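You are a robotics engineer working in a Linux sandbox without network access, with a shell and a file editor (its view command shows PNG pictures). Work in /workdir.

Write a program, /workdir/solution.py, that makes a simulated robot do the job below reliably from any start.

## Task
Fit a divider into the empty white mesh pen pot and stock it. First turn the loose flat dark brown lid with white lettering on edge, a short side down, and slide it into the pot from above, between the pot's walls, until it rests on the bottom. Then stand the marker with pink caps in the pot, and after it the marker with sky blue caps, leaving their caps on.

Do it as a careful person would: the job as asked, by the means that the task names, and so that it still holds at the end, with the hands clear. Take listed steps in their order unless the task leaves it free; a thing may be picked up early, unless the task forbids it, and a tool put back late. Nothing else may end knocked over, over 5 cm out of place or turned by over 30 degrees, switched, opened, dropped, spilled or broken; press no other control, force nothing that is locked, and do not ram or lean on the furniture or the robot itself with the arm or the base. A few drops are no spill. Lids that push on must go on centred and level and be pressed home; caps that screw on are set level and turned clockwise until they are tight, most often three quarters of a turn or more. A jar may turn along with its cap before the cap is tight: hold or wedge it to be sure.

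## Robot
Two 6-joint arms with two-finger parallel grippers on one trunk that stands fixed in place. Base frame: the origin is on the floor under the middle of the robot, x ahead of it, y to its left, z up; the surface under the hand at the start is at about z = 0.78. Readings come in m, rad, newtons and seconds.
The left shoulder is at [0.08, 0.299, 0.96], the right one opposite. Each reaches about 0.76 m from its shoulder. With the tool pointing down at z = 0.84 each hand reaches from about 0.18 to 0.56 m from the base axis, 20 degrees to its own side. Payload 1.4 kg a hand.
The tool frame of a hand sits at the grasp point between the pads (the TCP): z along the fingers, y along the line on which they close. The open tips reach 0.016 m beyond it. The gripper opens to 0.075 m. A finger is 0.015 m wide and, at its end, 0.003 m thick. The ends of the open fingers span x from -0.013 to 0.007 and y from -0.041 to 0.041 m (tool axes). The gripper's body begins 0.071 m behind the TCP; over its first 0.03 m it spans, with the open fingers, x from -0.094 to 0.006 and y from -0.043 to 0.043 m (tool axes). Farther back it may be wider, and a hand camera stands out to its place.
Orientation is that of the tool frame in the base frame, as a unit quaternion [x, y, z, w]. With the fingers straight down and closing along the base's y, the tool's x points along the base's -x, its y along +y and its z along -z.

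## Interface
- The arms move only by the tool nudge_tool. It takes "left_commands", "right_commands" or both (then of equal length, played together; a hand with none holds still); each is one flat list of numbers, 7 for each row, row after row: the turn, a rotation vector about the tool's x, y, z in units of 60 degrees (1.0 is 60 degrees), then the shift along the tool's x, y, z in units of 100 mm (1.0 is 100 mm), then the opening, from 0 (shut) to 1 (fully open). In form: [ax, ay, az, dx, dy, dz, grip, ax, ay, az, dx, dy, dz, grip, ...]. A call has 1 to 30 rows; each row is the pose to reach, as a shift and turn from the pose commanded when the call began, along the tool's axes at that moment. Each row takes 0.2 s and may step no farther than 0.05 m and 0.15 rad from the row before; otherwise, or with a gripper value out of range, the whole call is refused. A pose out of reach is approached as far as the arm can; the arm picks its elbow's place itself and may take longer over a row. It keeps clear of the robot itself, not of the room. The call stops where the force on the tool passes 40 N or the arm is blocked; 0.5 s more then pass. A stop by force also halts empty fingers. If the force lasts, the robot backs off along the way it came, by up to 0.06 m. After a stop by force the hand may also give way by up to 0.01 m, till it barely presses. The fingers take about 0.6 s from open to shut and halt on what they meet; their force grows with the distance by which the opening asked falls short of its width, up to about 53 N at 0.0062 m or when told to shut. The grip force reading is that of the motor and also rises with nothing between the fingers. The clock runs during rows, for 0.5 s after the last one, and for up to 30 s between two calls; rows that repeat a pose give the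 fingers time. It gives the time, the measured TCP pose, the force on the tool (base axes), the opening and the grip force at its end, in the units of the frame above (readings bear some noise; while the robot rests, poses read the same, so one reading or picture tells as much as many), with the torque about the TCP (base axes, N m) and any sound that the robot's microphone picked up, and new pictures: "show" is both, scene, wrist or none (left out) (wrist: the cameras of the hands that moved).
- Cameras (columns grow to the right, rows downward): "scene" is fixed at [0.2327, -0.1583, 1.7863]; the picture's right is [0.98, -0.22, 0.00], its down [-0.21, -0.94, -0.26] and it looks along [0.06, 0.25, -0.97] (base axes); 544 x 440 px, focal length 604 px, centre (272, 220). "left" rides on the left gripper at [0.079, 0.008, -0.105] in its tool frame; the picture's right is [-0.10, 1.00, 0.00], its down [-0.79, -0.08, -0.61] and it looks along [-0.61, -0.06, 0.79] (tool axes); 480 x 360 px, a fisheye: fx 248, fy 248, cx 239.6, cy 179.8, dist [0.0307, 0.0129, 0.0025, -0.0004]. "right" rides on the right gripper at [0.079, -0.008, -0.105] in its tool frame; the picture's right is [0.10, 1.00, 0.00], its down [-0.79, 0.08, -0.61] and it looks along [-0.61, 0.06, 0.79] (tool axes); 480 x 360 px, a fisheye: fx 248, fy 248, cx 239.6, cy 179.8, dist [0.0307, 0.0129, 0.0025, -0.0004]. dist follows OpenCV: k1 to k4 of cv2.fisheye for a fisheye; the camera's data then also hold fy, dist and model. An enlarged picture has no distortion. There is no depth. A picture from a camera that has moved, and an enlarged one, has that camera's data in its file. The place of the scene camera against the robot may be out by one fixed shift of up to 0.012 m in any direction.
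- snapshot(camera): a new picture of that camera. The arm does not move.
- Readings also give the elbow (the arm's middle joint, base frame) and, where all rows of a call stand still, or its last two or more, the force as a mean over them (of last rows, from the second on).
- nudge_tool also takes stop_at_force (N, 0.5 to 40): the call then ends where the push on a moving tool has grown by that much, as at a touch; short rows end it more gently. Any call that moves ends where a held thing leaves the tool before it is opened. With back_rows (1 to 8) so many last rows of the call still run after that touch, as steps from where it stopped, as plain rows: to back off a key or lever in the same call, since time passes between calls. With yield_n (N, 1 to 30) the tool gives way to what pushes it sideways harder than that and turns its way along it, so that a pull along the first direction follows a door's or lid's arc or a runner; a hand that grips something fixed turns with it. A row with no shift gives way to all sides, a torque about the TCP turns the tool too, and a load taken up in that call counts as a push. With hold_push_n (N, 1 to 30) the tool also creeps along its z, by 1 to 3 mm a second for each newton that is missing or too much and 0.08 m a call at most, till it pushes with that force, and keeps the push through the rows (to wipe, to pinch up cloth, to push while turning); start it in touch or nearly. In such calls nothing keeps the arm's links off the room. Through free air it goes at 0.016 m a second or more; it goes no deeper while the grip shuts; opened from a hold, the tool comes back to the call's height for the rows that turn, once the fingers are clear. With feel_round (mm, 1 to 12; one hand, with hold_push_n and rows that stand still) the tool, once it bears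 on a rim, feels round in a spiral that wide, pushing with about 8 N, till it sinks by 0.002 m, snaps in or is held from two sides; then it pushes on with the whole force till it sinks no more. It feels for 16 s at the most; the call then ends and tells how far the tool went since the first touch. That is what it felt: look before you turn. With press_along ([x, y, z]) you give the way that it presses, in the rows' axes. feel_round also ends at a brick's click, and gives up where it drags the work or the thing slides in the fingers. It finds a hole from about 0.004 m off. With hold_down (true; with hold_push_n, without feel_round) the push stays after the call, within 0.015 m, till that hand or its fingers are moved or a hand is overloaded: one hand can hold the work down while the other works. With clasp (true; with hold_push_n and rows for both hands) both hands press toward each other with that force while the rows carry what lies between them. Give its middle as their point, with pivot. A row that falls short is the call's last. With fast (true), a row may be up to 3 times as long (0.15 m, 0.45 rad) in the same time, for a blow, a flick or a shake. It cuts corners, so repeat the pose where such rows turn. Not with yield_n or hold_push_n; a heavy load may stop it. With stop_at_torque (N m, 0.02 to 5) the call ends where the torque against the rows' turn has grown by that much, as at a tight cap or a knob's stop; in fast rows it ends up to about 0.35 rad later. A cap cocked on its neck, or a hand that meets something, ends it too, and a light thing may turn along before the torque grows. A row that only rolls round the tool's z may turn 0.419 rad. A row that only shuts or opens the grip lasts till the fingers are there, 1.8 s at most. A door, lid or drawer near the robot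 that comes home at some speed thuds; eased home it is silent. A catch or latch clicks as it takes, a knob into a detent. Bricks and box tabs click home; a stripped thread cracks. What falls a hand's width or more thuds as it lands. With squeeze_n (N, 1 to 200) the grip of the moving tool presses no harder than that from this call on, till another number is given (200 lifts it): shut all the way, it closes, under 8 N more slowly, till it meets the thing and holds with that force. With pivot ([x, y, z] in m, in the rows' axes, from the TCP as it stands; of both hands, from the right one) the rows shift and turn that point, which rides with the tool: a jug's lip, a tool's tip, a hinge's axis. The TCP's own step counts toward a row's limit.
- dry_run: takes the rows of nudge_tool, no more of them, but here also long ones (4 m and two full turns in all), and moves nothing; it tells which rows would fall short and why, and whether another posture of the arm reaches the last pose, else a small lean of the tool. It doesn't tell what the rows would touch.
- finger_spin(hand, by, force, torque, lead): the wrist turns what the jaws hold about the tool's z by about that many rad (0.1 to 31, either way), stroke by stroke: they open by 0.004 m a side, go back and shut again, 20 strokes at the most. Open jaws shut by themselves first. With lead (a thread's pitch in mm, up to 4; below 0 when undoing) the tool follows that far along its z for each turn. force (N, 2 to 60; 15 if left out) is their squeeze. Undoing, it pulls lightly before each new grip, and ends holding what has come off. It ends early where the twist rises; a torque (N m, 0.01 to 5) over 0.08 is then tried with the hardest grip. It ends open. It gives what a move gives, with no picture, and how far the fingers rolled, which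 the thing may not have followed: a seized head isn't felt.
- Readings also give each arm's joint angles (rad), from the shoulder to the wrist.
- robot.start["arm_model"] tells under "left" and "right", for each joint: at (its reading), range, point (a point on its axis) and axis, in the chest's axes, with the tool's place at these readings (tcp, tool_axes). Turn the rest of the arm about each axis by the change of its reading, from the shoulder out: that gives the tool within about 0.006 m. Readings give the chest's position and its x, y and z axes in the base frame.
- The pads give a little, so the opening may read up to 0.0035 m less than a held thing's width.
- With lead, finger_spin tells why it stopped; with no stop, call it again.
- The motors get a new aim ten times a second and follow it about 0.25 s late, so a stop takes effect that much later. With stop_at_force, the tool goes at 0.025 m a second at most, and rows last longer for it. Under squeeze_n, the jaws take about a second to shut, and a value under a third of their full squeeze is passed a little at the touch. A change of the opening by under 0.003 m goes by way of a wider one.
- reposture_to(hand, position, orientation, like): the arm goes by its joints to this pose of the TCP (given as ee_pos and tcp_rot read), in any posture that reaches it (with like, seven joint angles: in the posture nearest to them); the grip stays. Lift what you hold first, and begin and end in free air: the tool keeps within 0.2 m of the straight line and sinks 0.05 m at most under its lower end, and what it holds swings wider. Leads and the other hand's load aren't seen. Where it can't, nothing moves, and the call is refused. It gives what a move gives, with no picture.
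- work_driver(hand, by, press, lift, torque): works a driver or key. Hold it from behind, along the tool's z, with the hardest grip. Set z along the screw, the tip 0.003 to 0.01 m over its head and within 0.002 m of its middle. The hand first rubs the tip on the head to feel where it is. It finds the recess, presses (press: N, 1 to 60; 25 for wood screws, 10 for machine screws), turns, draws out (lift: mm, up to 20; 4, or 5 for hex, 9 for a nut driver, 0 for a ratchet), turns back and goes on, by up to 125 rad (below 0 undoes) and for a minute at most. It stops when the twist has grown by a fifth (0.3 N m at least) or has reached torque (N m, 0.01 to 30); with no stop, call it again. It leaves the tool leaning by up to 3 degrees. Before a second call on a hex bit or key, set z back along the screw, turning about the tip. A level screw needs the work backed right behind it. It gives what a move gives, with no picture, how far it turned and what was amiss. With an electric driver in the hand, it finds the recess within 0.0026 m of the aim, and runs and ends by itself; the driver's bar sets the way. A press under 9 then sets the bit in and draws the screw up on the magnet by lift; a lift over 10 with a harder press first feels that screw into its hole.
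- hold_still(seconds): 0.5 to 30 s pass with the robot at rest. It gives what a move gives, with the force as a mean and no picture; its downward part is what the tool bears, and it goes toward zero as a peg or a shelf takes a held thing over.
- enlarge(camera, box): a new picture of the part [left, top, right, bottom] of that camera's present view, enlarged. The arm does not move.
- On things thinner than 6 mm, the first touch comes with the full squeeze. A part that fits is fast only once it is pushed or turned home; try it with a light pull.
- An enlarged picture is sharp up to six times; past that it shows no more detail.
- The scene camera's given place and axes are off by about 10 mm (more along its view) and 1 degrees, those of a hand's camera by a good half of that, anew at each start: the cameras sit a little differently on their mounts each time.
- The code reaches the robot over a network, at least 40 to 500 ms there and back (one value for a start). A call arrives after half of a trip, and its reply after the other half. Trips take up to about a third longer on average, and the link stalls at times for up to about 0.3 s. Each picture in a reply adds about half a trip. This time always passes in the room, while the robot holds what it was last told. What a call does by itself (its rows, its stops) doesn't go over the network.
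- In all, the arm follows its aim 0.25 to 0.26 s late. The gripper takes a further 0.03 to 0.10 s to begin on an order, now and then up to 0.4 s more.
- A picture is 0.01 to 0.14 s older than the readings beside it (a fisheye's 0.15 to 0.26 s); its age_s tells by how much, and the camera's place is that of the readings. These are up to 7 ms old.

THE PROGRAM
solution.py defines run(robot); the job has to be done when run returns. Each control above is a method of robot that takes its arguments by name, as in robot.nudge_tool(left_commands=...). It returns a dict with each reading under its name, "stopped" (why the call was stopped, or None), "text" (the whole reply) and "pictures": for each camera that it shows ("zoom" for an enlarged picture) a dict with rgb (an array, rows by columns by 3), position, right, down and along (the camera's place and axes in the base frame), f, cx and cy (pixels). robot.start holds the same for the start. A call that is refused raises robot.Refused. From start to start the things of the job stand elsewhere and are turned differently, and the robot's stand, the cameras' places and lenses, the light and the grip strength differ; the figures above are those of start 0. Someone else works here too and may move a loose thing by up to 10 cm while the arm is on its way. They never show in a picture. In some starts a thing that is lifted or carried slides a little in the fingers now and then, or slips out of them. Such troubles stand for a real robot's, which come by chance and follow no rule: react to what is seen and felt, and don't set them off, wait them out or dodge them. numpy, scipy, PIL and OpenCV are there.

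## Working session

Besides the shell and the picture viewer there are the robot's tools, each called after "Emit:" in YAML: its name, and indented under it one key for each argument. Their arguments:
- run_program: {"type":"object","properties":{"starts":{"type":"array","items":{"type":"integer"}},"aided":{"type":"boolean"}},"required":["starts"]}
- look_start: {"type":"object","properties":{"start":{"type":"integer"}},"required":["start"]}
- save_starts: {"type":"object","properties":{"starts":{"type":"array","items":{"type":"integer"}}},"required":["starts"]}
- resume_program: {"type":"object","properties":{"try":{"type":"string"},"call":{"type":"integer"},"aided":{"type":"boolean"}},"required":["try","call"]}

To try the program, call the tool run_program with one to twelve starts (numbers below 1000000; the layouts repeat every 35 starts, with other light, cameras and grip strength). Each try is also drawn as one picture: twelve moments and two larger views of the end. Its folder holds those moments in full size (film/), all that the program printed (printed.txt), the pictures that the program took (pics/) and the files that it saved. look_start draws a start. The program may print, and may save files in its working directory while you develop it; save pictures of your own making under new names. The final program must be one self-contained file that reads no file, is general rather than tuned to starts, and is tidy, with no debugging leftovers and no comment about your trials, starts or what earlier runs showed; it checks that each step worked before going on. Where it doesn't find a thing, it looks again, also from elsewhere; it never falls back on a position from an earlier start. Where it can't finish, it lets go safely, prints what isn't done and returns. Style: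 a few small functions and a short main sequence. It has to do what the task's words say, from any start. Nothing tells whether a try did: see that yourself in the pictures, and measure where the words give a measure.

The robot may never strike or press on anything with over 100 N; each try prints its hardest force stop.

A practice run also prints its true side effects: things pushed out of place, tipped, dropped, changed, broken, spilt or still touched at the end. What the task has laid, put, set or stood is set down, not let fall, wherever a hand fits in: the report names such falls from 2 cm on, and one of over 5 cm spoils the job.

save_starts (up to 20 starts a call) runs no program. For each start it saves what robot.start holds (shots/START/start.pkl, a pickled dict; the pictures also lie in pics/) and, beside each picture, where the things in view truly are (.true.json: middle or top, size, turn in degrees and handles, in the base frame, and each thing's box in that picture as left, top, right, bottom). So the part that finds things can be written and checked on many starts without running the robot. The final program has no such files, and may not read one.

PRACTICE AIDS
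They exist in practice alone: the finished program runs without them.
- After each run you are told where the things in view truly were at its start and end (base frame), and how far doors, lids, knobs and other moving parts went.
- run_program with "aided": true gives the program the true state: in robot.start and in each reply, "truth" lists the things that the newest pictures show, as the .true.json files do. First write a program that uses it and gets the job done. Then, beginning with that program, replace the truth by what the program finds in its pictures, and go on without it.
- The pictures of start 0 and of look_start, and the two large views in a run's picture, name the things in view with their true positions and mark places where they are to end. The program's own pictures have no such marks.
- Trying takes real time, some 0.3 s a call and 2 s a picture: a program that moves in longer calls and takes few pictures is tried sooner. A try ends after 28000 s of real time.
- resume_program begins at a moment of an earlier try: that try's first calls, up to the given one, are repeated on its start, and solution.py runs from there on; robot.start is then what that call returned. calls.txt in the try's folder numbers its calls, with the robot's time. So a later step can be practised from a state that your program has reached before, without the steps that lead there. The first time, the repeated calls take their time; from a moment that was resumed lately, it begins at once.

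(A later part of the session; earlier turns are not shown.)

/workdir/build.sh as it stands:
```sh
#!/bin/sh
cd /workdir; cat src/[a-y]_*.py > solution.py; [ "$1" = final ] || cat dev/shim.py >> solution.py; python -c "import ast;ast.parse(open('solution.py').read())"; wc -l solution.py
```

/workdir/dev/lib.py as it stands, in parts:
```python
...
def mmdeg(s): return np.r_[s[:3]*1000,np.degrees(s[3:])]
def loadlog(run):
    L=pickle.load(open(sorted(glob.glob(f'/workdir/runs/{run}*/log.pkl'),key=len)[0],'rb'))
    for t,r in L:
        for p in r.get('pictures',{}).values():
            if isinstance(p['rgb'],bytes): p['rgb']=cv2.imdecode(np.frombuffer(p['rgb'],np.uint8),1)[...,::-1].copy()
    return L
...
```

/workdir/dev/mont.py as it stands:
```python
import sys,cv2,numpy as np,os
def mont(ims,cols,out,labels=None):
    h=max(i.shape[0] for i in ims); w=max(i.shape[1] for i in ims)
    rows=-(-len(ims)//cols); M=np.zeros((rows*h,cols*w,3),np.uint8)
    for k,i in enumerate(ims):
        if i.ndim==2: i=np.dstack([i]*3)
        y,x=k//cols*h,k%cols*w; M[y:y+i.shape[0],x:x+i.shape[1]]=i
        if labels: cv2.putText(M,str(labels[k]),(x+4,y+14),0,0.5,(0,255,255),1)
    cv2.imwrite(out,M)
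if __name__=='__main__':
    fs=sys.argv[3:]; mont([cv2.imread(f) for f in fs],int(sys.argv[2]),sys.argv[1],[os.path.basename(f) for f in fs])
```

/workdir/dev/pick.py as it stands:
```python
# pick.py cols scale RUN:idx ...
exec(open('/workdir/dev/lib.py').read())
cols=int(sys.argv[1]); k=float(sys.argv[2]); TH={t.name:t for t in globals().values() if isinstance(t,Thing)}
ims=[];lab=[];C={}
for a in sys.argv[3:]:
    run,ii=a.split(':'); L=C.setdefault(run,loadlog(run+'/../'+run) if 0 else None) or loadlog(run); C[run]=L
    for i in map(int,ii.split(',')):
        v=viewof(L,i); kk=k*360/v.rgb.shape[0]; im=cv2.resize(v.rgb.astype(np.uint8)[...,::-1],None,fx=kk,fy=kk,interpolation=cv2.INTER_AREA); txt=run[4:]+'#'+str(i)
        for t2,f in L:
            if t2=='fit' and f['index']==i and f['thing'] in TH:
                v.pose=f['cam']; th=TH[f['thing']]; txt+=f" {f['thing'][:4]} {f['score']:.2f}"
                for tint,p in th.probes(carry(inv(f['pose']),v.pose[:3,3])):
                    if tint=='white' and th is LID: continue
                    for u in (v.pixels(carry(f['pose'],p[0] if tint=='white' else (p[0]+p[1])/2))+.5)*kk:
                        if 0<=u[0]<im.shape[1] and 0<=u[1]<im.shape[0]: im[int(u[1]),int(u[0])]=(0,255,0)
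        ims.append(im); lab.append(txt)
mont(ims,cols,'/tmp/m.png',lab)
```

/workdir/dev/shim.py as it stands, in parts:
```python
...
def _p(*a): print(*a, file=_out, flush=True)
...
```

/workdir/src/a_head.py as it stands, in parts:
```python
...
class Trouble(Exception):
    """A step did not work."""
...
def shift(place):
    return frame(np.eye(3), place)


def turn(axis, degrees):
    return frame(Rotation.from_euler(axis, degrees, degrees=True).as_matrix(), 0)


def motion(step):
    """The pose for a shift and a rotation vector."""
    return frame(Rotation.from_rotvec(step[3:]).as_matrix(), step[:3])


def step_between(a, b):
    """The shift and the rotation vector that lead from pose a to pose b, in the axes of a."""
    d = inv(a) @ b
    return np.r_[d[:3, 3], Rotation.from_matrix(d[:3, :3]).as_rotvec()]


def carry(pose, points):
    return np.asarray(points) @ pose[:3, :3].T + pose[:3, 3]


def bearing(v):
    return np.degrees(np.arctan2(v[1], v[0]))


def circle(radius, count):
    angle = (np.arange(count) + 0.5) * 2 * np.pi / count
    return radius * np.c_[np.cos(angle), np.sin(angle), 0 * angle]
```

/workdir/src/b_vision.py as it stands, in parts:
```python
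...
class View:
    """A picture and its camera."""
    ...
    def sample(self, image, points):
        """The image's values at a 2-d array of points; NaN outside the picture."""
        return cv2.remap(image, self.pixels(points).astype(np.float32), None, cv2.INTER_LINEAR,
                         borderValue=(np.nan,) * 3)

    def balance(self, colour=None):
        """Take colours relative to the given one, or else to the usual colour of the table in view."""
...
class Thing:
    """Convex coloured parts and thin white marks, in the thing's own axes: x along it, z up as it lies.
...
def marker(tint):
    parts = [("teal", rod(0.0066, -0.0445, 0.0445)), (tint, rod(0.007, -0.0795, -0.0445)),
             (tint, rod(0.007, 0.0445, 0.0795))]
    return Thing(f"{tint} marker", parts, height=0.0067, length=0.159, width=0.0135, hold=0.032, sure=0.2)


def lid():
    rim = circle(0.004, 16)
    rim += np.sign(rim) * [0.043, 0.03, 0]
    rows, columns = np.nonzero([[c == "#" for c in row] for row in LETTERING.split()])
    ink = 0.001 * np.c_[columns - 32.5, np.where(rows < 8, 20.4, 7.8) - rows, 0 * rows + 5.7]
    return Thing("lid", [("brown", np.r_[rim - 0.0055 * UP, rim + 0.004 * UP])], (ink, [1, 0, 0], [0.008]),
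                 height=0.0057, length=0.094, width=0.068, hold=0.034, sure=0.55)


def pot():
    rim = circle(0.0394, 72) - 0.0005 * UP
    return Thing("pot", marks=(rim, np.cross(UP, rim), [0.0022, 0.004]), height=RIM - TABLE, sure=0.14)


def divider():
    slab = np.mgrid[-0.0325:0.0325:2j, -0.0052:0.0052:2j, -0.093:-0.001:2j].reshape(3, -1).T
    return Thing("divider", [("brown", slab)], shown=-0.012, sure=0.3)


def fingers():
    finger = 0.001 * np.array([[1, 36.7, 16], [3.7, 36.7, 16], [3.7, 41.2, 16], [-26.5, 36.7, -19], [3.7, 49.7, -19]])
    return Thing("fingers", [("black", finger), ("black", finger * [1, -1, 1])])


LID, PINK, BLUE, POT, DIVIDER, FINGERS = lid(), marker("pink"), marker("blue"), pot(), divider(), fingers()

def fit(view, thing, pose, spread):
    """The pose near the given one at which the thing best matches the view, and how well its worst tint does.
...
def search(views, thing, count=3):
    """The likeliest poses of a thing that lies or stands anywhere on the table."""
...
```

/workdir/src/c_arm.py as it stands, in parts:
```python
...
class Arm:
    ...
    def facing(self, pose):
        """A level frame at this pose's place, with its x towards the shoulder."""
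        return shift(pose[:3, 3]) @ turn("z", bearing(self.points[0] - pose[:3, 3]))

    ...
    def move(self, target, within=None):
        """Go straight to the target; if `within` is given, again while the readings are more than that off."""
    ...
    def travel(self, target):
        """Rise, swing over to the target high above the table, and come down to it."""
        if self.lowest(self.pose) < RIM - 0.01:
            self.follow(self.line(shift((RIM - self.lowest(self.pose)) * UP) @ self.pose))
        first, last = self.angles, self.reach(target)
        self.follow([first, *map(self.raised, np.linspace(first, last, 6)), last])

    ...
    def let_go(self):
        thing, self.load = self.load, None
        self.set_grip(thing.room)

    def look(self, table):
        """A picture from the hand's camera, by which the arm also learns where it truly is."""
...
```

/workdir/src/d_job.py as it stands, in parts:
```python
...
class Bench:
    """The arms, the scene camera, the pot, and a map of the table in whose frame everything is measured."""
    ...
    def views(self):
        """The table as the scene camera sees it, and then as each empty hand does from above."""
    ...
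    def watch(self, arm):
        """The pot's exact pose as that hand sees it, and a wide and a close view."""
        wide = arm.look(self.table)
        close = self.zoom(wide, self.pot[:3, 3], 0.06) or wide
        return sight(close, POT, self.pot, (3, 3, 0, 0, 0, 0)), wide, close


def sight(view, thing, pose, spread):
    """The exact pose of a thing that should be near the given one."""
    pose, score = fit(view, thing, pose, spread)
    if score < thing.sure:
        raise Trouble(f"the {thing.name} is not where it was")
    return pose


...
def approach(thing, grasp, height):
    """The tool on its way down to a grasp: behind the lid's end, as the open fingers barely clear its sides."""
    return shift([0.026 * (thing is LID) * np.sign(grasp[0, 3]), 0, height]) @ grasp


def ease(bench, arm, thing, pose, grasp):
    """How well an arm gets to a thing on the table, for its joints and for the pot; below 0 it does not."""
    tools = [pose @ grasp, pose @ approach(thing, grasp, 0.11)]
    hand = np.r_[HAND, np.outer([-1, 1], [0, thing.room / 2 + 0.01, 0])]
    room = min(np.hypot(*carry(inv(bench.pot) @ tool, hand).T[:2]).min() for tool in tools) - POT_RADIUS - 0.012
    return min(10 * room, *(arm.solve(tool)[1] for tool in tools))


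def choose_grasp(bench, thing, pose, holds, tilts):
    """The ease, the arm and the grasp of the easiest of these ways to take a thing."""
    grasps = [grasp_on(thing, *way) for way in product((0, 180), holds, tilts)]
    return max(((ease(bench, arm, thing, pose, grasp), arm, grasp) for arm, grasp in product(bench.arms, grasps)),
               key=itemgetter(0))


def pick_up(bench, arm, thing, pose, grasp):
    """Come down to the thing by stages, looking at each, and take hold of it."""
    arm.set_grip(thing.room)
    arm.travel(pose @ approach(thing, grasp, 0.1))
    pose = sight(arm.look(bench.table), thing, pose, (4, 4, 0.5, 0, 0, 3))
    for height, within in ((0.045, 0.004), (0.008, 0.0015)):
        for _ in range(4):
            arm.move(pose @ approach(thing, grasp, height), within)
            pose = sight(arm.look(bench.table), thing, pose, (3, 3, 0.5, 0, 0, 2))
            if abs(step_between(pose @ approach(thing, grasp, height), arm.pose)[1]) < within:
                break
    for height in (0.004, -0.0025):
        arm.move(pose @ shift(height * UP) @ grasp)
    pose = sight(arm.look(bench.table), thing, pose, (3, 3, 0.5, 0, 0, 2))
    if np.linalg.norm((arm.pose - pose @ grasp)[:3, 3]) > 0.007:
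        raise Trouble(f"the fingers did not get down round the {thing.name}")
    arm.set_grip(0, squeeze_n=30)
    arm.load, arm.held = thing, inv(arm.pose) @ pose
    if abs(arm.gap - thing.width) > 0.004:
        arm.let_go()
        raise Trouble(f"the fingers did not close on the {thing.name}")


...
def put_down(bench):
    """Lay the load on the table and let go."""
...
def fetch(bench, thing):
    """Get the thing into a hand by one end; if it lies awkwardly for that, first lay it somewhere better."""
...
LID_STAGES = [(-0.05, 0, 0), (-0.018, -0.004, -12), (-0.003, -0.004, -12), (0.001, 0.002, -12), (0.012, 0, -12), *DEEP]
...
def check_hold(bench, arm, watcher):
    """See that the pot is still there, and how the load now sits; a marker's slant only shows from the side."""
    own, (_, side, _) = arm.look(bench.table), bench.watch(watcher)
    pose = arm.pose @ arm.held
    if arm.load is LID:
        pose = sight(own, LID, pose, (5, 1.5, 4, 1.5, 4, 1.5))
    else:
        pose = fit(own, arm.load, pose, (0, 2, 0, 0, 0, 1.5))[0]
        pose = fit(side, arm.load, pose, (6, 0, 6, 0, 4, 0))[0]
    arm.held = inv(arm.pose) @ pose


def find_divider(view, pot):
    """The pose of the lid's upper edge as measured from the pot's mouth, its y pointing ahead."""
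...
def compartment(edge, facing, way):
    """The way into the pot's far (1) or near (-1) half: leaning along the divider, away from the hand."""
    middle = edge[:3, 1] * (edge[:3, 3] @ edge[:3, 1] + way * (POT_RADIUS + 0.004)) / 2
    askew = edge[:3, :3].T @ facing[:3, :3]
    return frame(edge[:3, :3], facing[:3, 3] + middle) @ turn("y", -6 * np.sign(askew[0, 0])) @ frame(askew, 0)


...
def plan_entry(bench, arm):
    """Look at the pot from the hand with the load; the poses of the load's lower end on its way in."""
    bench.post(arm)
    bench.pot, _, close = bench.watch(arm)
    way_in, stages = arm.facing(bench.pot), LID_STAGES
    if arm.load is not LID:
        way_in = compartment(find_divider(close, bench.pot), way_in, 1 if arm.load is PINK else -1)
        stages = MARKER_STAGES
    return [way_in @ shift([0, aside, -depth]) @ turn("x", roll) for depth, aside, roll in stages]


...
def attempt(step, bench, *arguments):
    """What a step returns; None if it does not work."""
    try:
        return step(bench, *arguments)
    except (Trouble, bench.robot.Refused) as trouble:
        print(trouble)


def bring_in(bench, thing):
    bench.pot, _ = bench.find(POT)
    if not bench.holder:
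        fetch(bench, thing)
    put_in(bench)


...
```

View /tmp/m.png

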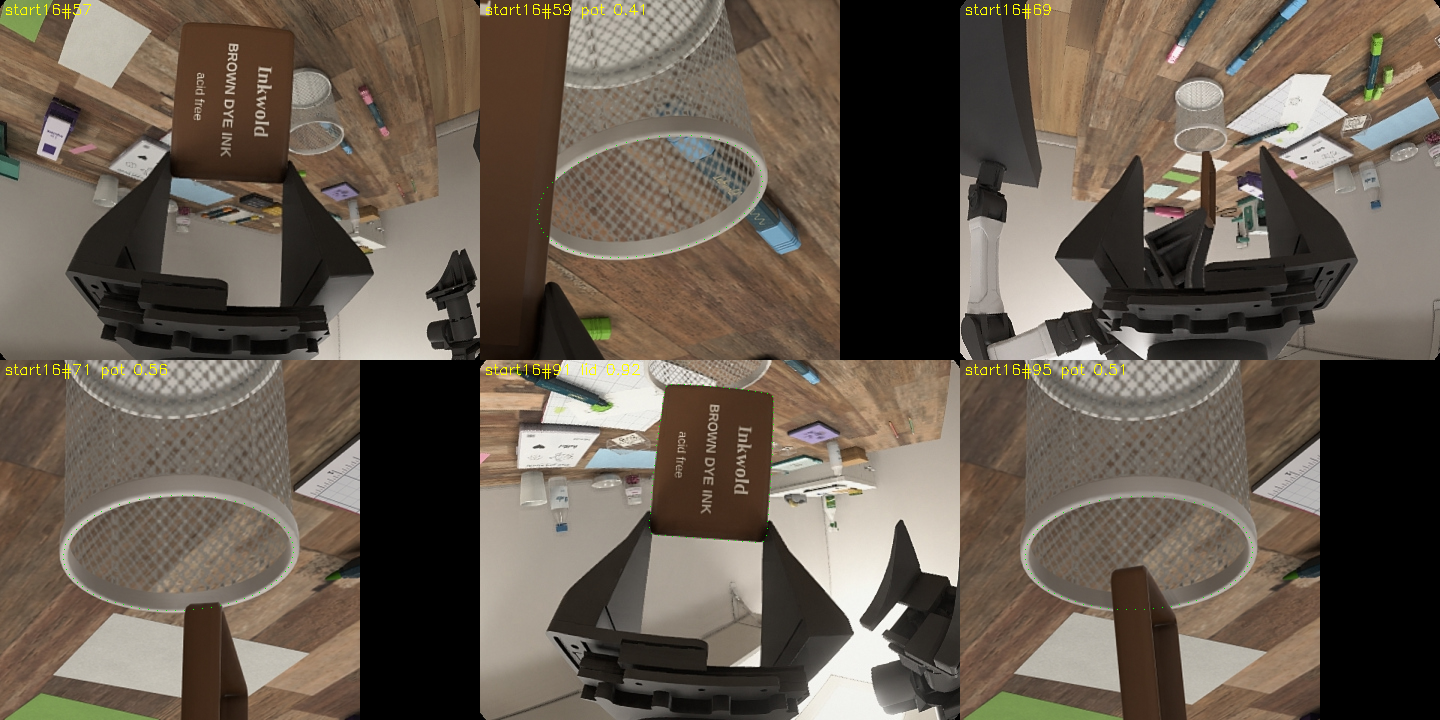

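```bash
cd /workdir && cat > dev/rel.py <<'E'
exec(open('/workdir/dev/lib.py').read())
SLAB=Thing('slab',LID.parts,sure=.3)
res=[]
for run in sorted(glob.glob('runs/01[1-4]_start*'))+sorted(glob.glob('runs/02[0-9]_start*')):
    run=run[5:]
    try: L=loadlog(run+'/../'+run) if 0 else pickle.load(open(f'runs/{run}/log.pkl','rb'))
    except Exception: continue
    def view(i,ref=None):
        p=dict(list(L[i][1]['pictures'].values())[0]); p['rgb']=cv2.imdecode(np.frombuffer(p['rgb'],np.uint8),1)[...,::-1].copy()
        v=View(p,'x')
        for t,r in L:
            if t in('look','fit') and r['index']==i: v.pose=r['cam']
        return v
    hp=wp=sp=None; looks=[]
    for i,(t,r) in enumerate(L):
        if t=='look': looks.append(r)
        if t=='fit' and r['thing']=='pot':
            if r['cam'][2,3]>1.5: sp=r
            elif looks[-1]['load']=='lid': hp=r
            else: wp=r
        if t=='fit' and r['thing']=='lid' and len(looks)>2 and looks[-2]['load']=='lid' and r['pose'][2,3]>0.9 and r['pose'][2,3]<0.95 and hp and wp:
            tr={x['name']:np.array(x['centre']) for x in L[r['index']][1]['truth'] if 'centre' in x}
            if 'pen pot' not in tr or 'brown ink pad lid' not in tr: continue
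            sh=np.array([.08,.299*(1 if looks[-2]['hand']=='left' else -1),0]); F=turn('z',bearing(sh-hp['pose'][:3,3]))[:3,:3]
            true=tr['brown ink pad lid']-tr['pen pot']; lid=r['pose'][:3,3]
            e=lambda l,p:((l-p-true)@F*1000)[:2]
            wide=view(looks[-1]['index']).balance()
            q,sc=fit(wide,SLAB,r['pose'],(0,0,3,0,0,0))
            h,w,s=hp['pose'][:3,3],wp['pose'][:3,3],sp['pose'][:3,3]
            row=np.r_[e(lid,h),e(lid,w),e(lid,s),e(q[:3,3],w),sc*10]
            print(run,row); res.append(row)
res=np.array(res); print('mean',res.mean(0)); print('std ',res.std(0)); print('max ',abs(res).max(0))
E
python dev/rel.py
```

```text
Traceback (most recent call last):
  File "/workdir/dev/rel.py", line 19, in <module>
    elif looks[-1]['load']=='lid': hp=r
         ~~~~~^^^^
IndexError: list index out of range
```

```bash
cd /workdir && sed -i "s/if r\['cam'\]\[2,3\]>1.5: sp=r/if r['cam'][2,3]>1.5 or not looks: sp=r/; s/01\[1-4\]/01[2-4]/" dev/rel.py && python dev/rel.py
```

```text
013_start13 [2.8 1.  2.6 0.6 2.2 0.1 1.8 0.6 4.3]
013_start13 [3.  1.3 2.6 0.8 2.4 0.4 1.6 0.9 4.4]
013_start14 [ 0.7  0.9  1.5 -2.2 -0.4  0.5  1.5 -2.2  3.9]
013_start15 [-0.9 -3.6  0.5 -2.3  1.2 -1.3  0.3 -2.3  3.7]
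013_start15 [-0.6 -3.3  0.8 -2.1  1.5 -1.   0.6 -2.1  3.3]
013_start15 [-0.4 -3.1  0.9 -1.9  1.7 -0.8  1.1 -1.9  3.6]
013_start16 [ 4.3  0.1  2.4 -2.8  1.6 -0.6  1.2 -2.7  3.7]
013_start16 [ 2.   0.4 -0.3 -2.4 -0.7 -0.3  0.6 -2.4  3. ]
013_start16 [ 5.   0.4  2.8 -2.4  2.2 -0.2  1.3 -2.4  3.7]
013_start16 [ 2.4  0.1  0.3 -2.8 -0.4 -0.5  1.1 -2.9  2.9]
013_start17 [ 2.1  2.1  1.7 -3.  -0.7 -0.1  2.1 -3.1  3.4]
013_start8 [ 1.6  1.7  1.2  0.9  1.9 -0.1  0.8  0.9  3.3]
013_start8 [ 1.9  1.7  1.6  0.8  2.2 -0.2  1.3  0.8  3.2]
014_start14 [-0.   1.1  1.7 -1.4 -1.3  0.3  0.8 -1.4  4.7]
014_start16 [ 4.4 -0.3  2.4 -3.7  1.6 -0.6  0.7 -3.6  4.1]
014_start16 [ 4.9  0.3  2.9 -3.   2.1 -0.   1.4 -3.   4. ]
014_start16 [ 4.5  0.5  2.9 -3.   1.9  0.   1.1 -3.   4.1]
014_start16 [ 5.   0.4  3.4 -3.1  2.4 -0.1  1.4 -3.   4.1]
014_start18 [ 2.3  1.   2.  -0.5  1.8 -1.1  1.5 -0.5  3.2]
014_start19 [ 2.   1.4  1.2 -1.2  0.7 -0.4  0.4 -1.2  2.6]
014_start20 [ 2.9  2.2  2.6 -2.   0.6  0.2  1.3 -2.   3.8]
014_start20 [ 3.1  1.9  2.8 -2.6  0.9 -0.1  1.8 -2.6  3.8]
014_start21 [ 5.9  1.5  4.6 -2.7  3.2  0.2 -0.1 -2.6  2.4]
mean [ 2.6  0.4  1.9 -1.8  1.2 -0.2  1.1 -1.8  3.6]
std  [1.9 1.6 1.1 1.4 1.2 0.5 0.5 1.4 0.6]
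max  [5.9 3.6 4.6 3.7 3.2 1.3 2.1 3.6 4.7]
```

```bash
cd /workdir && python - <<'E'
s=open('dev/rel.py').read()
s=s.replace("SLAB=Thing('slab',LID.parts,sure=.3)","""rim = circle(0.004, 16); rim += np.sign(rim) * [0.043, 0.03, 0]
SLAB=Thing('slab',[('brown',np.r_[rim - 0.0057 * UP, rim + 0.004 * UP, rim*.96+0.0057*UP])],sure=.3)""")
s=s.replace("row=np.r_[e(lid,h),e(lid,w),e(lid,s),e(q[:3,3],w),sc*10]","""own=view(r['index']).balance(); q2,s2=fit(own,SLAB,r['pose']@motion(np.array([.002,.001,.003,0,.05,0])),(5,1.5,4,1.5,4,1.5)); q3,s3=fit(wide,SLAB,q2,(3,0,6,0,4,0))
            row=np.r_[e(lid,s),e(q[:3,3],s),e(q[:3,3],w)[0],e(q2[:3,3],s),s2*10,e(q3[:3,3],s),s3*10,mmdeg(step_between(r['pose'],q3))[[0,3,4,5]]]""")
open('dev/rel2.py','w').write(s)
E
python dev/rel2.py
```

```text
013_start13 [ 2.2  0.1  1.8  0.2  2.3 -2.2 -0.1  8.2  1.3 -2.   4.1  8.6 -1.1 -4.3  0.3]
013_start13 [ 2.4  0.4  1.7  0.4  1.9 -1.8  0.   8.3  0.5  0.4  3.5 -1.5 -0.9 -2.8  0.2]
013_start14 [-0.4  0.5 -1.4  0.5  0.6 -5.5  0.   8.1  0.1  0.7  4.3  2.1  0.8 -0.3  0.3]
013_start15 [ 1.2 -1.3 -0.1 -1.2 -0.8 -3.4 -1.3  8.  -0.  -0.6  3.7  2.3  0.9  0.4  0.3]
013_start15 [ 1.5 -1.   0.3 -1.  -0.5 -3.1 -1.   8.1  0.3 -0.5  3.4  1.5  1.2  0.3  0.1]
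013_start15 [ 1.7 -0.8  0.6 -0.7 -0.2 -3.  -0.8  8.   0.4 -0.1  3.7  2.6  1.1  0.9  0.3]
013_start16 [ 1.6 -0.6  0.2 -0.5  1.  -2.5 -0.6  8.4 -0.3 -0.2  3.7  1.2  1.4  0.2  0.3]
013_start16 [-0.7 -0.3  0.  -0.3  0.4 -4.6 -0.4  8.4  0.   0.7  3.6  4.4  1.3  1.1  0.3]
013_start16 [ 2.2 -0.2  0.6 -0.2  1.1 -1.7 -0.3  8.4  0.1  0.   3.6  0.9  1.5  0.3  0.3]
013_start16 [-0.4 -0.5  0.4 -0.5  1.1 -4.3 -0.7  8.4  0.2  0.3  3.5  3.8  1.5  1.5  0.2]
013_start17 [-0.7 -0.1 -1.2 -0.1  1.2 -3.8 -0.5  6.7 -1.4  0.1  3.1  2.1  0.3 -0.4  0.1]
013_start8 [ 1.9 -0.1  0.9 -0.1  0.1 -4.1 -0.4  8.3  0.8 -0.4  3.2 -1.5  0.9 -0.7 -0. ]
013_start8 [ 2.2 -0.2  1.4 -0.1  0.8 -4.  -0.5  8.2  1.1 -0.5  3.1 -1.8  1.1 -1.6  0.1]
014_start14 [-1.3  0.3 -3.1  0.3 -0.1 -6.1 -0.1  8.2 -3.7  0.4  3.4  1.1  1.3  4.1  0.3]
014_start16 [ 1.6 -0.6 -0.4 -0.5  0.5 -2.5 -0.6  8.3 -1.3 -1.5  3.7 -5.2  1.9  8.5  0.3]
014_start16 [ 2.1 -0.   0.3  0.   1.2 -1.8 -0.2  8.3  1.1  0.2  3.3  0.8  1.4  1.9  0.2]
014_start16 [ 1.9  0.  -0.4  0.1  0.6 -2.2 -0.4  7.9  0.5 -1.2  4.2 -5.9  1.2  5.7  0. ]
014_start16 [ 2.4 -0.1 -0.1  0.   0.9 -1.9 -0.5  8.   1.2 -1.3  3.9 -6.2  1.6  5.8  0.1]
014_start18 [ 1.8 -1.1  1.3 -1.1  1.4 -3.  -1.2  8.1  2.7 -1.1  2.8 -0.7  1.2  2.8  0.1]
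014_start19 [ 0.7 -0.4  2.8 -0.5  3.3 -3.3 -0.3  8.2 -1.  -1.4  3.3 -5.9  1.4 10.9  0.1]
014_start20 [ 0.6  0.2 -0.9  0.3  1.  -3.9 -0.1  8.1  0.1 -1.1  3.9 -6.3  0.9  3.   0.2]
014_start20 [ 0.9 -0.1 -0.7 -0.1  1.3 -3.5 -0.4  8.2  0.5  0.1  3.2  1.2  1.4  2.3  0.3]
014_start21 [ 3.2  0.2 -2.9  0.4 -1.6 -2.9 -0.1  7.5  0.5 -0.5  3.4 -3.4  1.6 10.7  0.3]
mean [ 1.2 -0.2  0.1 -0.2  0.8 -3.3 -0.5  8.1  0.1 -0.4  3.5 -0.3  1.   2.2  0.2]
std  [1.2 0.5 1.4 0.5 1.  1.1 0.3 0.4 1.2 0.8 0.4 3.8 0.7 3.8 0.1]
max  [ 3.2  1.3  3.1  1.2  3.3  6.1  1.3  8.4  3.7  2.   4.3  8.6  1.9 10.9  0.3]
```

```bash
cd /workdir && cp -r src dev/src_v3 && python - <<'E'
import re
def sub(f,a,b):
    s=open(f).read(); assert s.count(a)==1,(f,a,s.count(a)); open(f,'w').write(s.replace(a,b))
v,c,d='src/b_vision.py','src/c_arm.py','src/d_job.py'
sub(v,'''def lid():
    rim = circle(0.004, 16)''','''def lid(face):
    """The lid with its lettering up (1) or down (-1)."""
    rim = circle(0.004, 16)''')
sub(v,'''    return Thing("lid", [("brown", np.r_[rim - 0.0055 * UP, rim + 0.004 * UP])], (ink, [1, 0, 0], [0.008]),
                 height=0.0057, length=0.094, width=0.068, hold=0.034, sure=0.55)''','''    body = np.r_[rim - 0.0055 * face * UP, rim + 0.004 * face * UP]
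    return Thing("lid", [("brown", body)], (ink, [1, 0, 0], [0.008]) if face > 0 else None,
                 height=0.0057, length=0.094, width=0.068, hold=0.034, sure=0.55)''')
sub(v,'''LID, PINK, BLUE, POT, DIVIDER, FINGERS = lid(), marker("pink"), marker("blue"), pot(), divider(), fingers()''',
'''LIDS = LID, UPTURNED = lid(1), lid(-1)
PINK, BLUE, POT, DIVIDER, FINGERS = marker("pink"), marker("blue"), pot(), divider(), fingers()''')
sub(d,'''        return sight(close, POT, self.pot, (3, 3, 0, 0, 0, 0)), wide, close
''','''        pot = sight(close, POT, self.pot, (3, 3, 0, 0, 0, 0))
        if np.linalg.norm(pot - self.pot) > 0.009:
            raise Trouble("the pot has moved")
        return pot, wide, close
''')
sub(d,"0.026 * (thing is LID)","0.026 * (thing in LIDS)")
sub(d,'''    if arm.load is LID:
        pose = sight(own, LID, pose''','''    if arm.load in LIDS:
        pose = sight(own, arm.load, pose''')
sub(d,'''    bench.pot, _, close = bench.watch(arm)
    way_in, stages = arm.facing(bench.pot), LID_STAGES
    if arm.load is not LID:
        way_in = compartment(find_divider(close, bench.pot), way_in''','''    pot, _, close = bench.watch(arm)
    way_in, stages = arm.facing(bench.pot), LID_STAGES
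    if arm.load not in LIDS:
        way_in = compartment(find_divider(close, pot), way_in''')
sub(d,'''    arm.let_go()
    arm.move(arm.pose @ shift(-0.07 * UP))''','''    arm.let_go()
    arm.move(shift(0.012 * UP) @ arm.pose)  # off the rim first, or the fingertips take the pot along
    arm.move(arm.pose @ shift(-0.07 * UP))''')
sub(d,'''    if not bench.holder:
        fetch(bench, thing)''','''    if not bench.holder:
        fetch(bench, UPTURNED if thing is LID and not attempt(Bench.find, bench, LID) else thing)''')
E
./build.sh; python - <<'E'
exec(open('/workdir/dev/lib.py').read())
# outline-only lid in the scene pictures: true one against the best false one
B=Thing('lid',LID.parts,height=.0057,length=.094)
for run in sorted(glob.glob('runs/01[34]_start*')):
    L=pickle.load(open(run+'/log.pkl','rb'))
    def view(i):
        p=dict(list(L[i][1]['pictures'].values())[0]); p['rgb']=cv2.imdecode(np.frombuffer(p['rgb'],np.uint8),1)[...,::-1].copy(); return View(p,'x')
    i=[i for i,(t,r) in enumerate(L) if t=='snapshot' and 'scene' in r['pictures']][0]
    v=view(i).balance(); out=[]
    for p in search([v],B):
        q,s=fit(v,B,p,(3,3,0,0,0,3)); out.append((np.round(q[:2,3]*1000).tolist(),round(float(s),2)))
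    print(run[5:],out)
E
```

```text
887 solution.py
013_start13 [([333.0, -172.0], 0.34), ([372.0, -172.0], 0.19), ([293.0, -172.0], 0.17)]
013_start14 [([459.0, -203.0], 0.32), ([824.0, 529.0], 0.2), ([474.0, 554.0], 0.26)]
013_start15 [([347.0, -112.0], 0.26), ([308.0, -119.0], 0.15), ([384.0, -112.0], 0.14)]
013_start16 [([401.0, -149.0], 0.37), ([358.0, -149.0], 0.21), ([436.0, -149.0], 0.17)]
013_start17 [([359.0, -195.0], 0.35), ([392.0, 598.0], 0.22), ([335.0, 598.0], 0.19)]
013_start8 [([376.0, -105.0], 0.28), ([415.0, -104.0], 0.19), ([336.0, -106.0], 0.15)]
014_start14 [([459.0, -203.0], 0.32), ([824.0, 529.0], 0.19), ([474.0, 554.0], 0.26)]
014_start16 [([401.0, -149.0], 0.37), ([358.0, -149.0], 0.21), ([436.0, -149.0], 0.17)]
014_start18 [([435.0, -204.0], 0.33), ([411.0, 564.0], 0.23), ([467.0, 564.0], 0.24)]
014_start19 [([391.0, -98.0], 0.26), ([431.0, -99.0], 0.19), ([351.0, -98.0], 0.14)]
014_start20 [([446.0, -187.0], 0.35), ([486.0, -187.0], 0.19), ([393.0, -198.0], 0.15)]
014_start21 [([361.0, -141.0], 0.28), ([400.0, -140.0], 0.15), ([475.0, 307.0], 0.05)]
```

```bash
cd /workdir && cat > dev/hook_awkward.py <<'E'

# ---- practice only: put each thing into an awkward pose after it is first taken
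_done = set(); _pi = put_in; _fs = free_spot
_rng = np.random.default_rng()
def put_in(bench):
    global free_spot
    arm = bench.holder; thing = arm.load
    if thing.name in _done: return _pi(bench)
    _done.add(thing.name)
    if thing is LID:
        spot = arm.facing(shift([bench.pot[0, 3] - 0.01, bench.pot[1, 3] - 0.15, TABLE + 0.002])) @ turn('z', _rng.uniform(-10, 25)) @ turn('y', 22)
        flip = turn("z", 0 if inv(arm.held)[0, 3] > 0 else 180)
        tool = spot @ turn("z", 180) @ turn("y", -90) @ shift([arm.load.length / 2, 0, 0]) @ flip @ inv(arm.held)
        arm.travel(shift(0.06 * UP) @ tool); arm.look(bench.table); arm.move(shift(0.004 * UP) @ tool, 0.003); arm.let_go()
        arm.move(shift(0.05 * UP) @ arm.pose)
    else:
        view = next(bench.views())
        patch = np.mgrid[-1:1:30j, -1:1:15j, :1].T[0] * [thing.length / 2 + 0.01, thing.width / 2 + 0.02, 0]
        for k in range(400):
            pose = shift([_rng.uniform(0.36, 0.54), _rng.uniform(-0.15, 0.3), TABLE + thing.height]) @ turn('z', _rng.uniform(0, 360))
            bare = np.mean(np.abs(np.log(view.sample(view.rgb, carry(pose, patch)) + 0.03)).max(-1) < 0.7)
            if bare > 0.98 and ease(bench, arm, thing, pose, inv(arm.held)) > 0 and (k > 300 or choose_grasp(bench, thing, pose, [thing.hold], [TILT])[0] < 0.0 + k * 0.001): break
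        _p('HOOK lays at', k, pose[:3, 3], bearing(pose[:3, 0]))
        free_spot = lambda *a: pose
        try: put_down(bench)
        finally: free_spot = _fs
    raise Trouble('hook')
E
./build.sh; cat dev/hook_awkward.py >> solution.py
```

```text
887 solution.py
```

Emit:
run_program:
  starts: [22,23,24]
  aided: true

```text
start 22: the program ran to its end; ended at 887 s after 311 calls; force stops 1, the hardest at 40 N; side effects: none; picture: runs/020_start22/film.png
truly, at the start (base frame, m): brown ink pad lid middle [0.35, -0.15, 0.786], turned -90.0 degrees; pen pot top [0.402, -0.016, 0.784], turned -55.0 degrees; pink marker middle [0.32, 0.165, 0.787], turned 0.0 degrees; sky blue marker middle [0.41, 0.185, 0.787], turned 0.0 degrees; pink fine tip cap middle [0.32, 0.088, 0.787], turned 180.0 degrees; pen pot middle [0.402, -0.016, 0.829], turned -55.0 degrees; pink brush tip cap middle [0.32, 0.212, 0.787], turned 0.0 degrees; sky blue fine tip cap middle [0.41, 0.108, 0.787], turned 180.0 degrees; sky blue brush tip cap middle [0.41, 0.232, 0.787], turned 0.0 degrees; light green marker middle [0.576, -0.046, 0.79], turned 157.0 degrees; white card panel middle [0.548, -0.245, 0.78]; dark green fine tip cap middle [0.559, 0.272, 0.787], turned 54.0 degrees; turtle card strip middle [0.592, 0.075, 0.784]; grid paper pad middle [0.596, 0.042, 0.782], turned -92.0 degrees; dark green marker middle [0.622, 0.228, 0.787], turned -126.0 degrees; green card strip middle [0.54, -0.36, 0.78]
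truly, at the end (base frame, m): brown ink pad lid middle [0.404, -0.02, 0.831], turned -142.0 degrees; pen pot top [0.405, -0.019, 0.784], turned -55.0 degrees; pink marker middle [0.428, -0.032, 0.872], turned -135.0 degrees; sky blue marker middle [0.404, -0.046, 0.875], turned -132.0 degrees; pencil middle [0.3, 0.65, 0.784], turned -90.0 degrees; pencil middle [0.35, 0.65, 0.784], turned -90.0 degrees; spray button middle [0.53, 0.625, 0.892], slid to -0.0 (shut 0.0, open 0.006); dotted embossing plate middle [0.525, -0.525, 0.783], turned -88.0 degrees; stamp scrubber middle [0.525, 0.49, 0.786], turned -88.0 degrees; green card strip middle [0.54, -0.36, 0.78]; stamp cleaner spray middle [0.53, 0.625, 0.83], turned -90.0 degrees; dark green fine tip cap middle [0.559, 0.272, 0.787], turned 54.0 degrees
truly, parts that move: spray button slides from 0 (shut) to 6 (open) mm: -0 at the start, -0 to -0 on the way, -0 at the end; square punch ram slides from 0 (shut) to 8 (open) mm: -0 at the start, -0 to -0 on the way, -0 at the end; square punch lever turns from 0 (shut) to 20 (open) degrees: -0 at the start, -0 to -0 on the way, -0 at the end
the right arm was stopped: stopped in row 4 (right hand): the force on the tool passed its limit at 40 N (the readings are from after the stop); the commanded pose is now the measured one
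hook
hook
done

start 23: the program ran to its end; ended at 1040 s after 372 calls; force stops 0; side effects: none; picture: runs/020_start23/film.png
truly, at the start (base frame, m): brown ink pad lid middle [0.4, -0.15, 0.786], turned -90.0 degrees; pen pot top [0.427, -0.011, 0.784], turned -76.0 degrees; pink marker middle [0.37, 0.165, 0.787], turned 0.0 degrees; sky blue marker middle [0.46, 0.185, 0.787], turned 0.0 degrees; pink fine tip cap middle [0.37, 0.088, 0.787], turned 180.0 degrees; pink brush tip cap middle [0.37, 0.212, 0.787], turned 0.0 degrees; pen pot middle [0.427, -0.011, 0.829], turned -76.0 degrees; sky blue fine tip cap middle [0.46, 0.108, 0.787], turned 180.0 degrees; sky blue brush tip cap middle [0.46, 0.232, 0.787], turned 0.0 degrees; dotted embossing plate middle [0.575, -0.525, 0.783], turned -88.0 degrees; green card strip middle [0.59, -0.36, 0.78]; dark green fine tip cap middle [0.609, 0.272, 0.787], turned 54.0 degrees; turtle card strip middle [0.642, 0.075, 0.784]; grid paper pad middle [0.646, 0.042, 0.782], turned -92.0 degrees; light green marker middle [0.626, -0.046, 0.79], turned 157.0 degrees; dark green marker middle [0.672, 0.228, 0.787], turned -126.0 degrees
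truly, at the end (base frame, m): brown ink pad lid middle [0.427, -0.013, 0.831], turned -145.0 degrees; pen pot top [0.429, -0.011, 0.784], turned -75.0 degrees; pink marker middle [0.452, -0.027, 0.875], turned -126.0 degrees; sky blue marker middle [0.426, -0.038, 0.876], turned -132.0 degrees; dotted embossing plate middle [0.575, -0.525, 0.783], turned -88.0 degrees; green card strip middle [0.59, -0.36, 0.78]
truly, parts that move: spray button slides from 0 (shut) to 6 (open) mm: -0 at the start, -0 to -0 on the way, -0 at the end; square punch ram slides from 0 (shut) to 8 (open) mm: -0 at the start, -0 to -0 on the way, -0 at the end
the right arm does not reach that far
hook
hook
done

start 24: the program ran to its end; ended at 1218 s after 445 calls; force stops 1, the hardest at 44 N; side effects: none; picture: runs/020_start24/film.png
truly, at the start (base frame, m): brown ink pad lid middle [0.45, -0.15, 0.786], turned -90.0 degrees; pen pot top [0.505, 0.011, 0.784], turned -24.0 degrees; pink marker middle [0.42, 0.165, 0.787], turned 0.0 degrees; sky blue marker middle [0.51, 0.185, 0.787], turned 0.0 degrees; pink brush tip cap middle [0.42, 0.212, 0.787], turned 0.0 degrees; pink fine tip cap middle [0.42, 0.088, 0.787], turned 180.0 degrees; sky blue brush tip cap middle [0.51, 0.232, 0.787], turned 0.0 degrees; sky blue fine tip cap middle [0.51, 0.108, 0.787], turned 180.0 degrees; pen pot middle [0.505, 0.011, 0.829], turned -24.0 degrees; dotted embossing plate middle [0.625, -0.525, 0.783], turned -88.0 degrees; green card strip middle [0.64, -0.36, 0.78]
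truly, at the end (base frame, m): brown ink pad lid middle [0.507, 0.006, 0.831], turned -143.0 degrees; pen pot top [0.51, 0.008, 0.784], turned -23.0 degrees; pink marker middle [0.532, -0.008, 0.875], turned -126.0 degrees; sky blue marker middle [0.485, 0.14, 0.787], turned 122.0 degrees; sky blue brush tip cap middle [0.445, 0.116, 0.787], turned 122.0 degrees; dotted embossing plate middle [0.625, -0.525, 0.783], turned -88.0 degrees
truly, parts that move: spray button slides from 0 (shut) to 6 (open) mm: -0 at the start, -0 to -0 on the way, -0 at the end; square punch ram slides from 0 (shut) to 8 (open) mm: -0 at the start, -0 to -0 on the way, -0 at the end
the right arm was stopped: stopped in row 3 (right hand): the force on the tool passed its limit at 44 N (the readings are from after the stop); the commanded pose is now the measured one
hook
hook
the blue marker is not where it was
the blue marker is not where it was
the blue marker is not where it was
the blue marker is not where it was
the blue marker is not where it was
the blue marker is not where it was
the blue marker is not where it was
not in the pot: blue marker
```

```bash
cd /workdir && grep -n "HOOK\|==\|-> " runs/020_start2[234]/dbg.txt | sed 's/runs.020_start//; s/.dbg.txt//; s/ \+/ /g' | grep -v "stands_in\|put_in call" | cut -c1-110 | head -90
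```

```text
22:7:== fetch lid call 17
22:9:== pick_up lid call 19
22:98: -> True
22:100:== fetch pink marker call 99
22:102:== pick_up pink marker call 101
22:120:HOOK lays at 128 [0.5 0.2 0.8] -117.78716484844973
22:121:== put_down call 123
22:133: -> False
22:135:== fetch pink marker call 146
22:138:== pick_up pink marker call 149
22:200: -> True
22:202:== fetch blue marker call 208
22:204:== pick_up blue marker call 210
22:219:HOOK lays at 143 [ 0.4 -0.1 0.8] -175.90852397391035
22:220:== put_down call 227
22:234: -> False
22:237:== fetch blue marker call 251
22:239:== pick_up blue marker call 253
22:297: -> True
23:7:== fetch lid call 15
23:9:== pick_up lid call 17
23:76: -> True
23:78:== fetch pink marker call 86
23:80:== pick_up pink marker call 88
23:95:HOOK lays at 157 [0.4 0.1 0.8] 112.07794477224671
23:96:== put_down call 105
23:114: -> False
23:116:== fetch pink marker call 130
23:118:== pick_up pink marker call 132
23:139:== put_down call 146
23:140:== free_spot call 146
23:143: -> (array([370. , 210. , 786.7]), np.float64(89.99999999999999))
23:154:== pick_up pink marker call 165
23:230: -> True
23:232:== fetch blue marker call 238
23:234:== pick_up blue marker call 240
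23:252:HOOK lays at 59 [0.5 0.2 0.8] 69.09161967362333
23:253:== put_down call 259
23:267: -> False
23:270:== fetch blue marker call 282
23:272:== pick_up blue marker call 284
23:287:== put_down call 297
23:288:== free_spot call 297
23:289: -> (array([370. , 210. , 786.7]), np.float64(89.99999999999999))
23:297:== pick_up blue marker call 314
23:358: -> True
24:7:== fetch lid call 15
24:9:== pick_up lid call 17
24:96: -> True
24:98:== fetch pink marker call 98
24:100:== pick_up pink marker call 100
24:113:HOOK lays at 111 [0.4 0.1 0.8] 84.61413182330676
24:114:== put_down call 118
24:128: -> False
24:130:== fetch pink marker call 141
24:132:== pick_up pink marker call 143
24:199: -> True
24:201:== fetch blue marker call 208
24:203:== pick_up blue marker call 210
24:220:HOOK lays at 70 [0.5 0.2 0.8] -149.23812378813292
24:221:== put_down call 231
24:234: -> False
24:236:== fetch blue marker call 254
24:238:== pick_up blue marker call 256
24:251:== TROUBLE in pick_up the blue marker is not where it was
24:252:== TROUBLE in fetch the blue marker is not where it was
24:257: -> False
24:259:== fetch blue marker call 285
24:261:== pick_up blue marker call 287
24:270:== TROUBLE in pick_up the blue marker is not where it was
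24:271:== TROUBLE in fetch the blue marker is not where it was
24:278: -> False
24:280:== fetch blue marker call 313
24:282:== pick_up blue marker call 315
24:292:== TROUBLE in pick_up the blue marker is not where it was
24:293:== TROUBLE in fetch the blue marker is not where it was
24:300: -> False
24:302:== fetch blue marker call 341
24:304:== pick_up blue marker call 343
24:315:== TROUBLE in pick_up the blue marker is not where it was
24:316:== TROUBLE in fetch the blue marker is not where it was
24:321: -> False
24:323:== fetch blue marker call 367
24:325:== pick_up blue marker call 369
24:334:== TROUBLE in pick_up the blue marker is not where it was
24:335:== TROUBLE in fetch the blue marker is not where it was
24:340: -> False
24:342:== fetch blue marker call 393
24:344:== pick_up blue marker call 395
24:354:== TROUBLE in pick_up the blue marker is not where it was
```

```bash
cd /workdir && sed -n 235,272p runs/020_start24/dbg.txt | sed 's/ \+/ /g' | cut -c1-130; I=$(sed -n 237,270p runs/020_start24/dbg.txt | grep "fit blue" | grep -o "#[0-9]*" | tr -d '#' | tr '\n' ',' | sed 's/,$//'); python dev/pick.py 3 1.0 020_start24:$I
```

```text
 fit pot #475 0.60 moved [ 0.1 -0.7 0. 0. 0. 0. ] at [514.1 23.3 878. ]
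== fetch blue marker call 254
 fit blue marker #478 0.71 moved [-0.9 0.4 0. 0. 0. 1.6] at [503. 167.8 786.7]
== pick_up blue marker call 256
 look #486 call 261 left True corr [ 0.7 -0.2 -0.1] [ 0.4 -0.5 0. ] tcp [469.1 147.9 896.1] gap 0.039
 fit blue marker #486 0.72 moved [ 0.1 -0.3 -0.1 0. 0. -0.3] at [503.2 167.7 786.6]
 move left t=696.4 calls 1 left [ 0.5 -0.3 -0.5] [ 0.1 -0.2 -0.1] F [0.3, 0.0, 1.3]
 look #491 call 263 left True corr [-0.6 1.5 -0.3] [-0.2 0.4 -0.1] tcp [469. 148.1 842.5] gap 0.039
 fit blue marker #491 0.72 moved [-0.4 -0. -0.1 0. 0. 0.1] at [502.9 167.4 786.5]
 move left t=704.0 calls 3 left [-0.2 0.6 -0.1] [ 0.3 -0. 0.1] F [-1.7, 0.6, -0.5]
 look #500 call 267 left True corr [ 0.4 0.2 -0.6] [-0. 0. 0.] tcp [468.9 147.4 805.5] gap 0.039
 fit blue marker #500 0.21 moved [-2. 0.1 -0.2 0. 0. -0.2] at [501.1 166.4 786.3]
 move left t=707.5 calls 1 left [0.9 0. 0.4] [-0.1 0.1 -0.2] F [0.4, 1.2, 1.9]
 move left t=708.6 calls 1 left [0.4 0.3 3.1] [0.1 0.4 0.1] F [-1.0, 1.7, 3.7]
 look #507 call 270 left True corr [0.4 0.5 0.8] [ 0. 0.1 -0.1] tcp [467.7 146.5 799.3] gap 0.0389
 fit blue marker #507 0.16 moved [ 2.1 -0. 0.2 0. 0. -0. ] at [502.9 167.5 786.4]
== TROUBLE in pick_up the blue marker is not where it was
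== TROUBLE in fetch the blue marker is not where it was
== stands_in_pot blue marker call 270
 fit pot #519 0.60 moved [ 0.1 -0.7 0. 0. 0. 0. ] at [514.1 23.3 878. ]
 look #524 call 280 right True corr [-0.3 0.1 0.1] [ 0. 0.1 -0. ] tcp [ 411.6 -52.4 1011.6] gap 0.075
 fit pot #526 0.30 moved [0.1 1.9 0. 0. 0. 0. ] at [514.3 25.2 878. ]
 -> False
 fit pot #532 0.60 moved [ 0.1 -0.7 0. 0. 0. 0. ] at [514.1 23.3 878. ]
== fetch blue marker call 285
 fit blue marker #535 0.70 moved [-0.9 0.4 0. 0. 0. 1.6] at [503. 167.9 786.7]
== pick_up blue marker call 287
 look #543 call 292 left True corr [-0.3 -1.7 0.1] [ 0.3 -0.4 0.2] tcp [467.4 145.7 896.2] gap 0.0386
 fit blue marker #543 0.74 moved [ 0.3 -0.3 -0. 0. 0. -0.4] at [503.5 167.7 786.7]
 move left t=781.4 calls 1 left [-0.1 -0.6 -0.8] [ 0. -0.1 0. ] F [-0.7, -0.4, 1.9]
 look #548 call 294 left True corr [-0.9 -0.9 -0. ] [-0.4 0.3 0.1] tcp [468.2 145.5 842.5] gap 0.0386
 fit blue marker #548 0.72 moved [-0.5 -0. 0.3 0. 0. 0.1] at [503. 167.4 787. ]
 move left t=787.3 calls 3 left [ 1.6 -1.4 1. ] [-0.4 0.1 -0.2] F [0.8, -1.4, -0.3]
 look #557 call 298 left True corr [ 0.2 1. -1. ] [ 0.1 0.1 -0. ] tcp [470.8 146.1 806.7] gap 0.0386
 fit blue marker #557 0.19 moved [-0.3 0.1 -0. 0. 0. -0.2] at [502.7 167.4 787. ]
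== TROUBLE in pick_up the blue marker is not where it was
== TROUBLE in fetch the blue marker is not where it was
== stands_in_pot blue marker call 298
```

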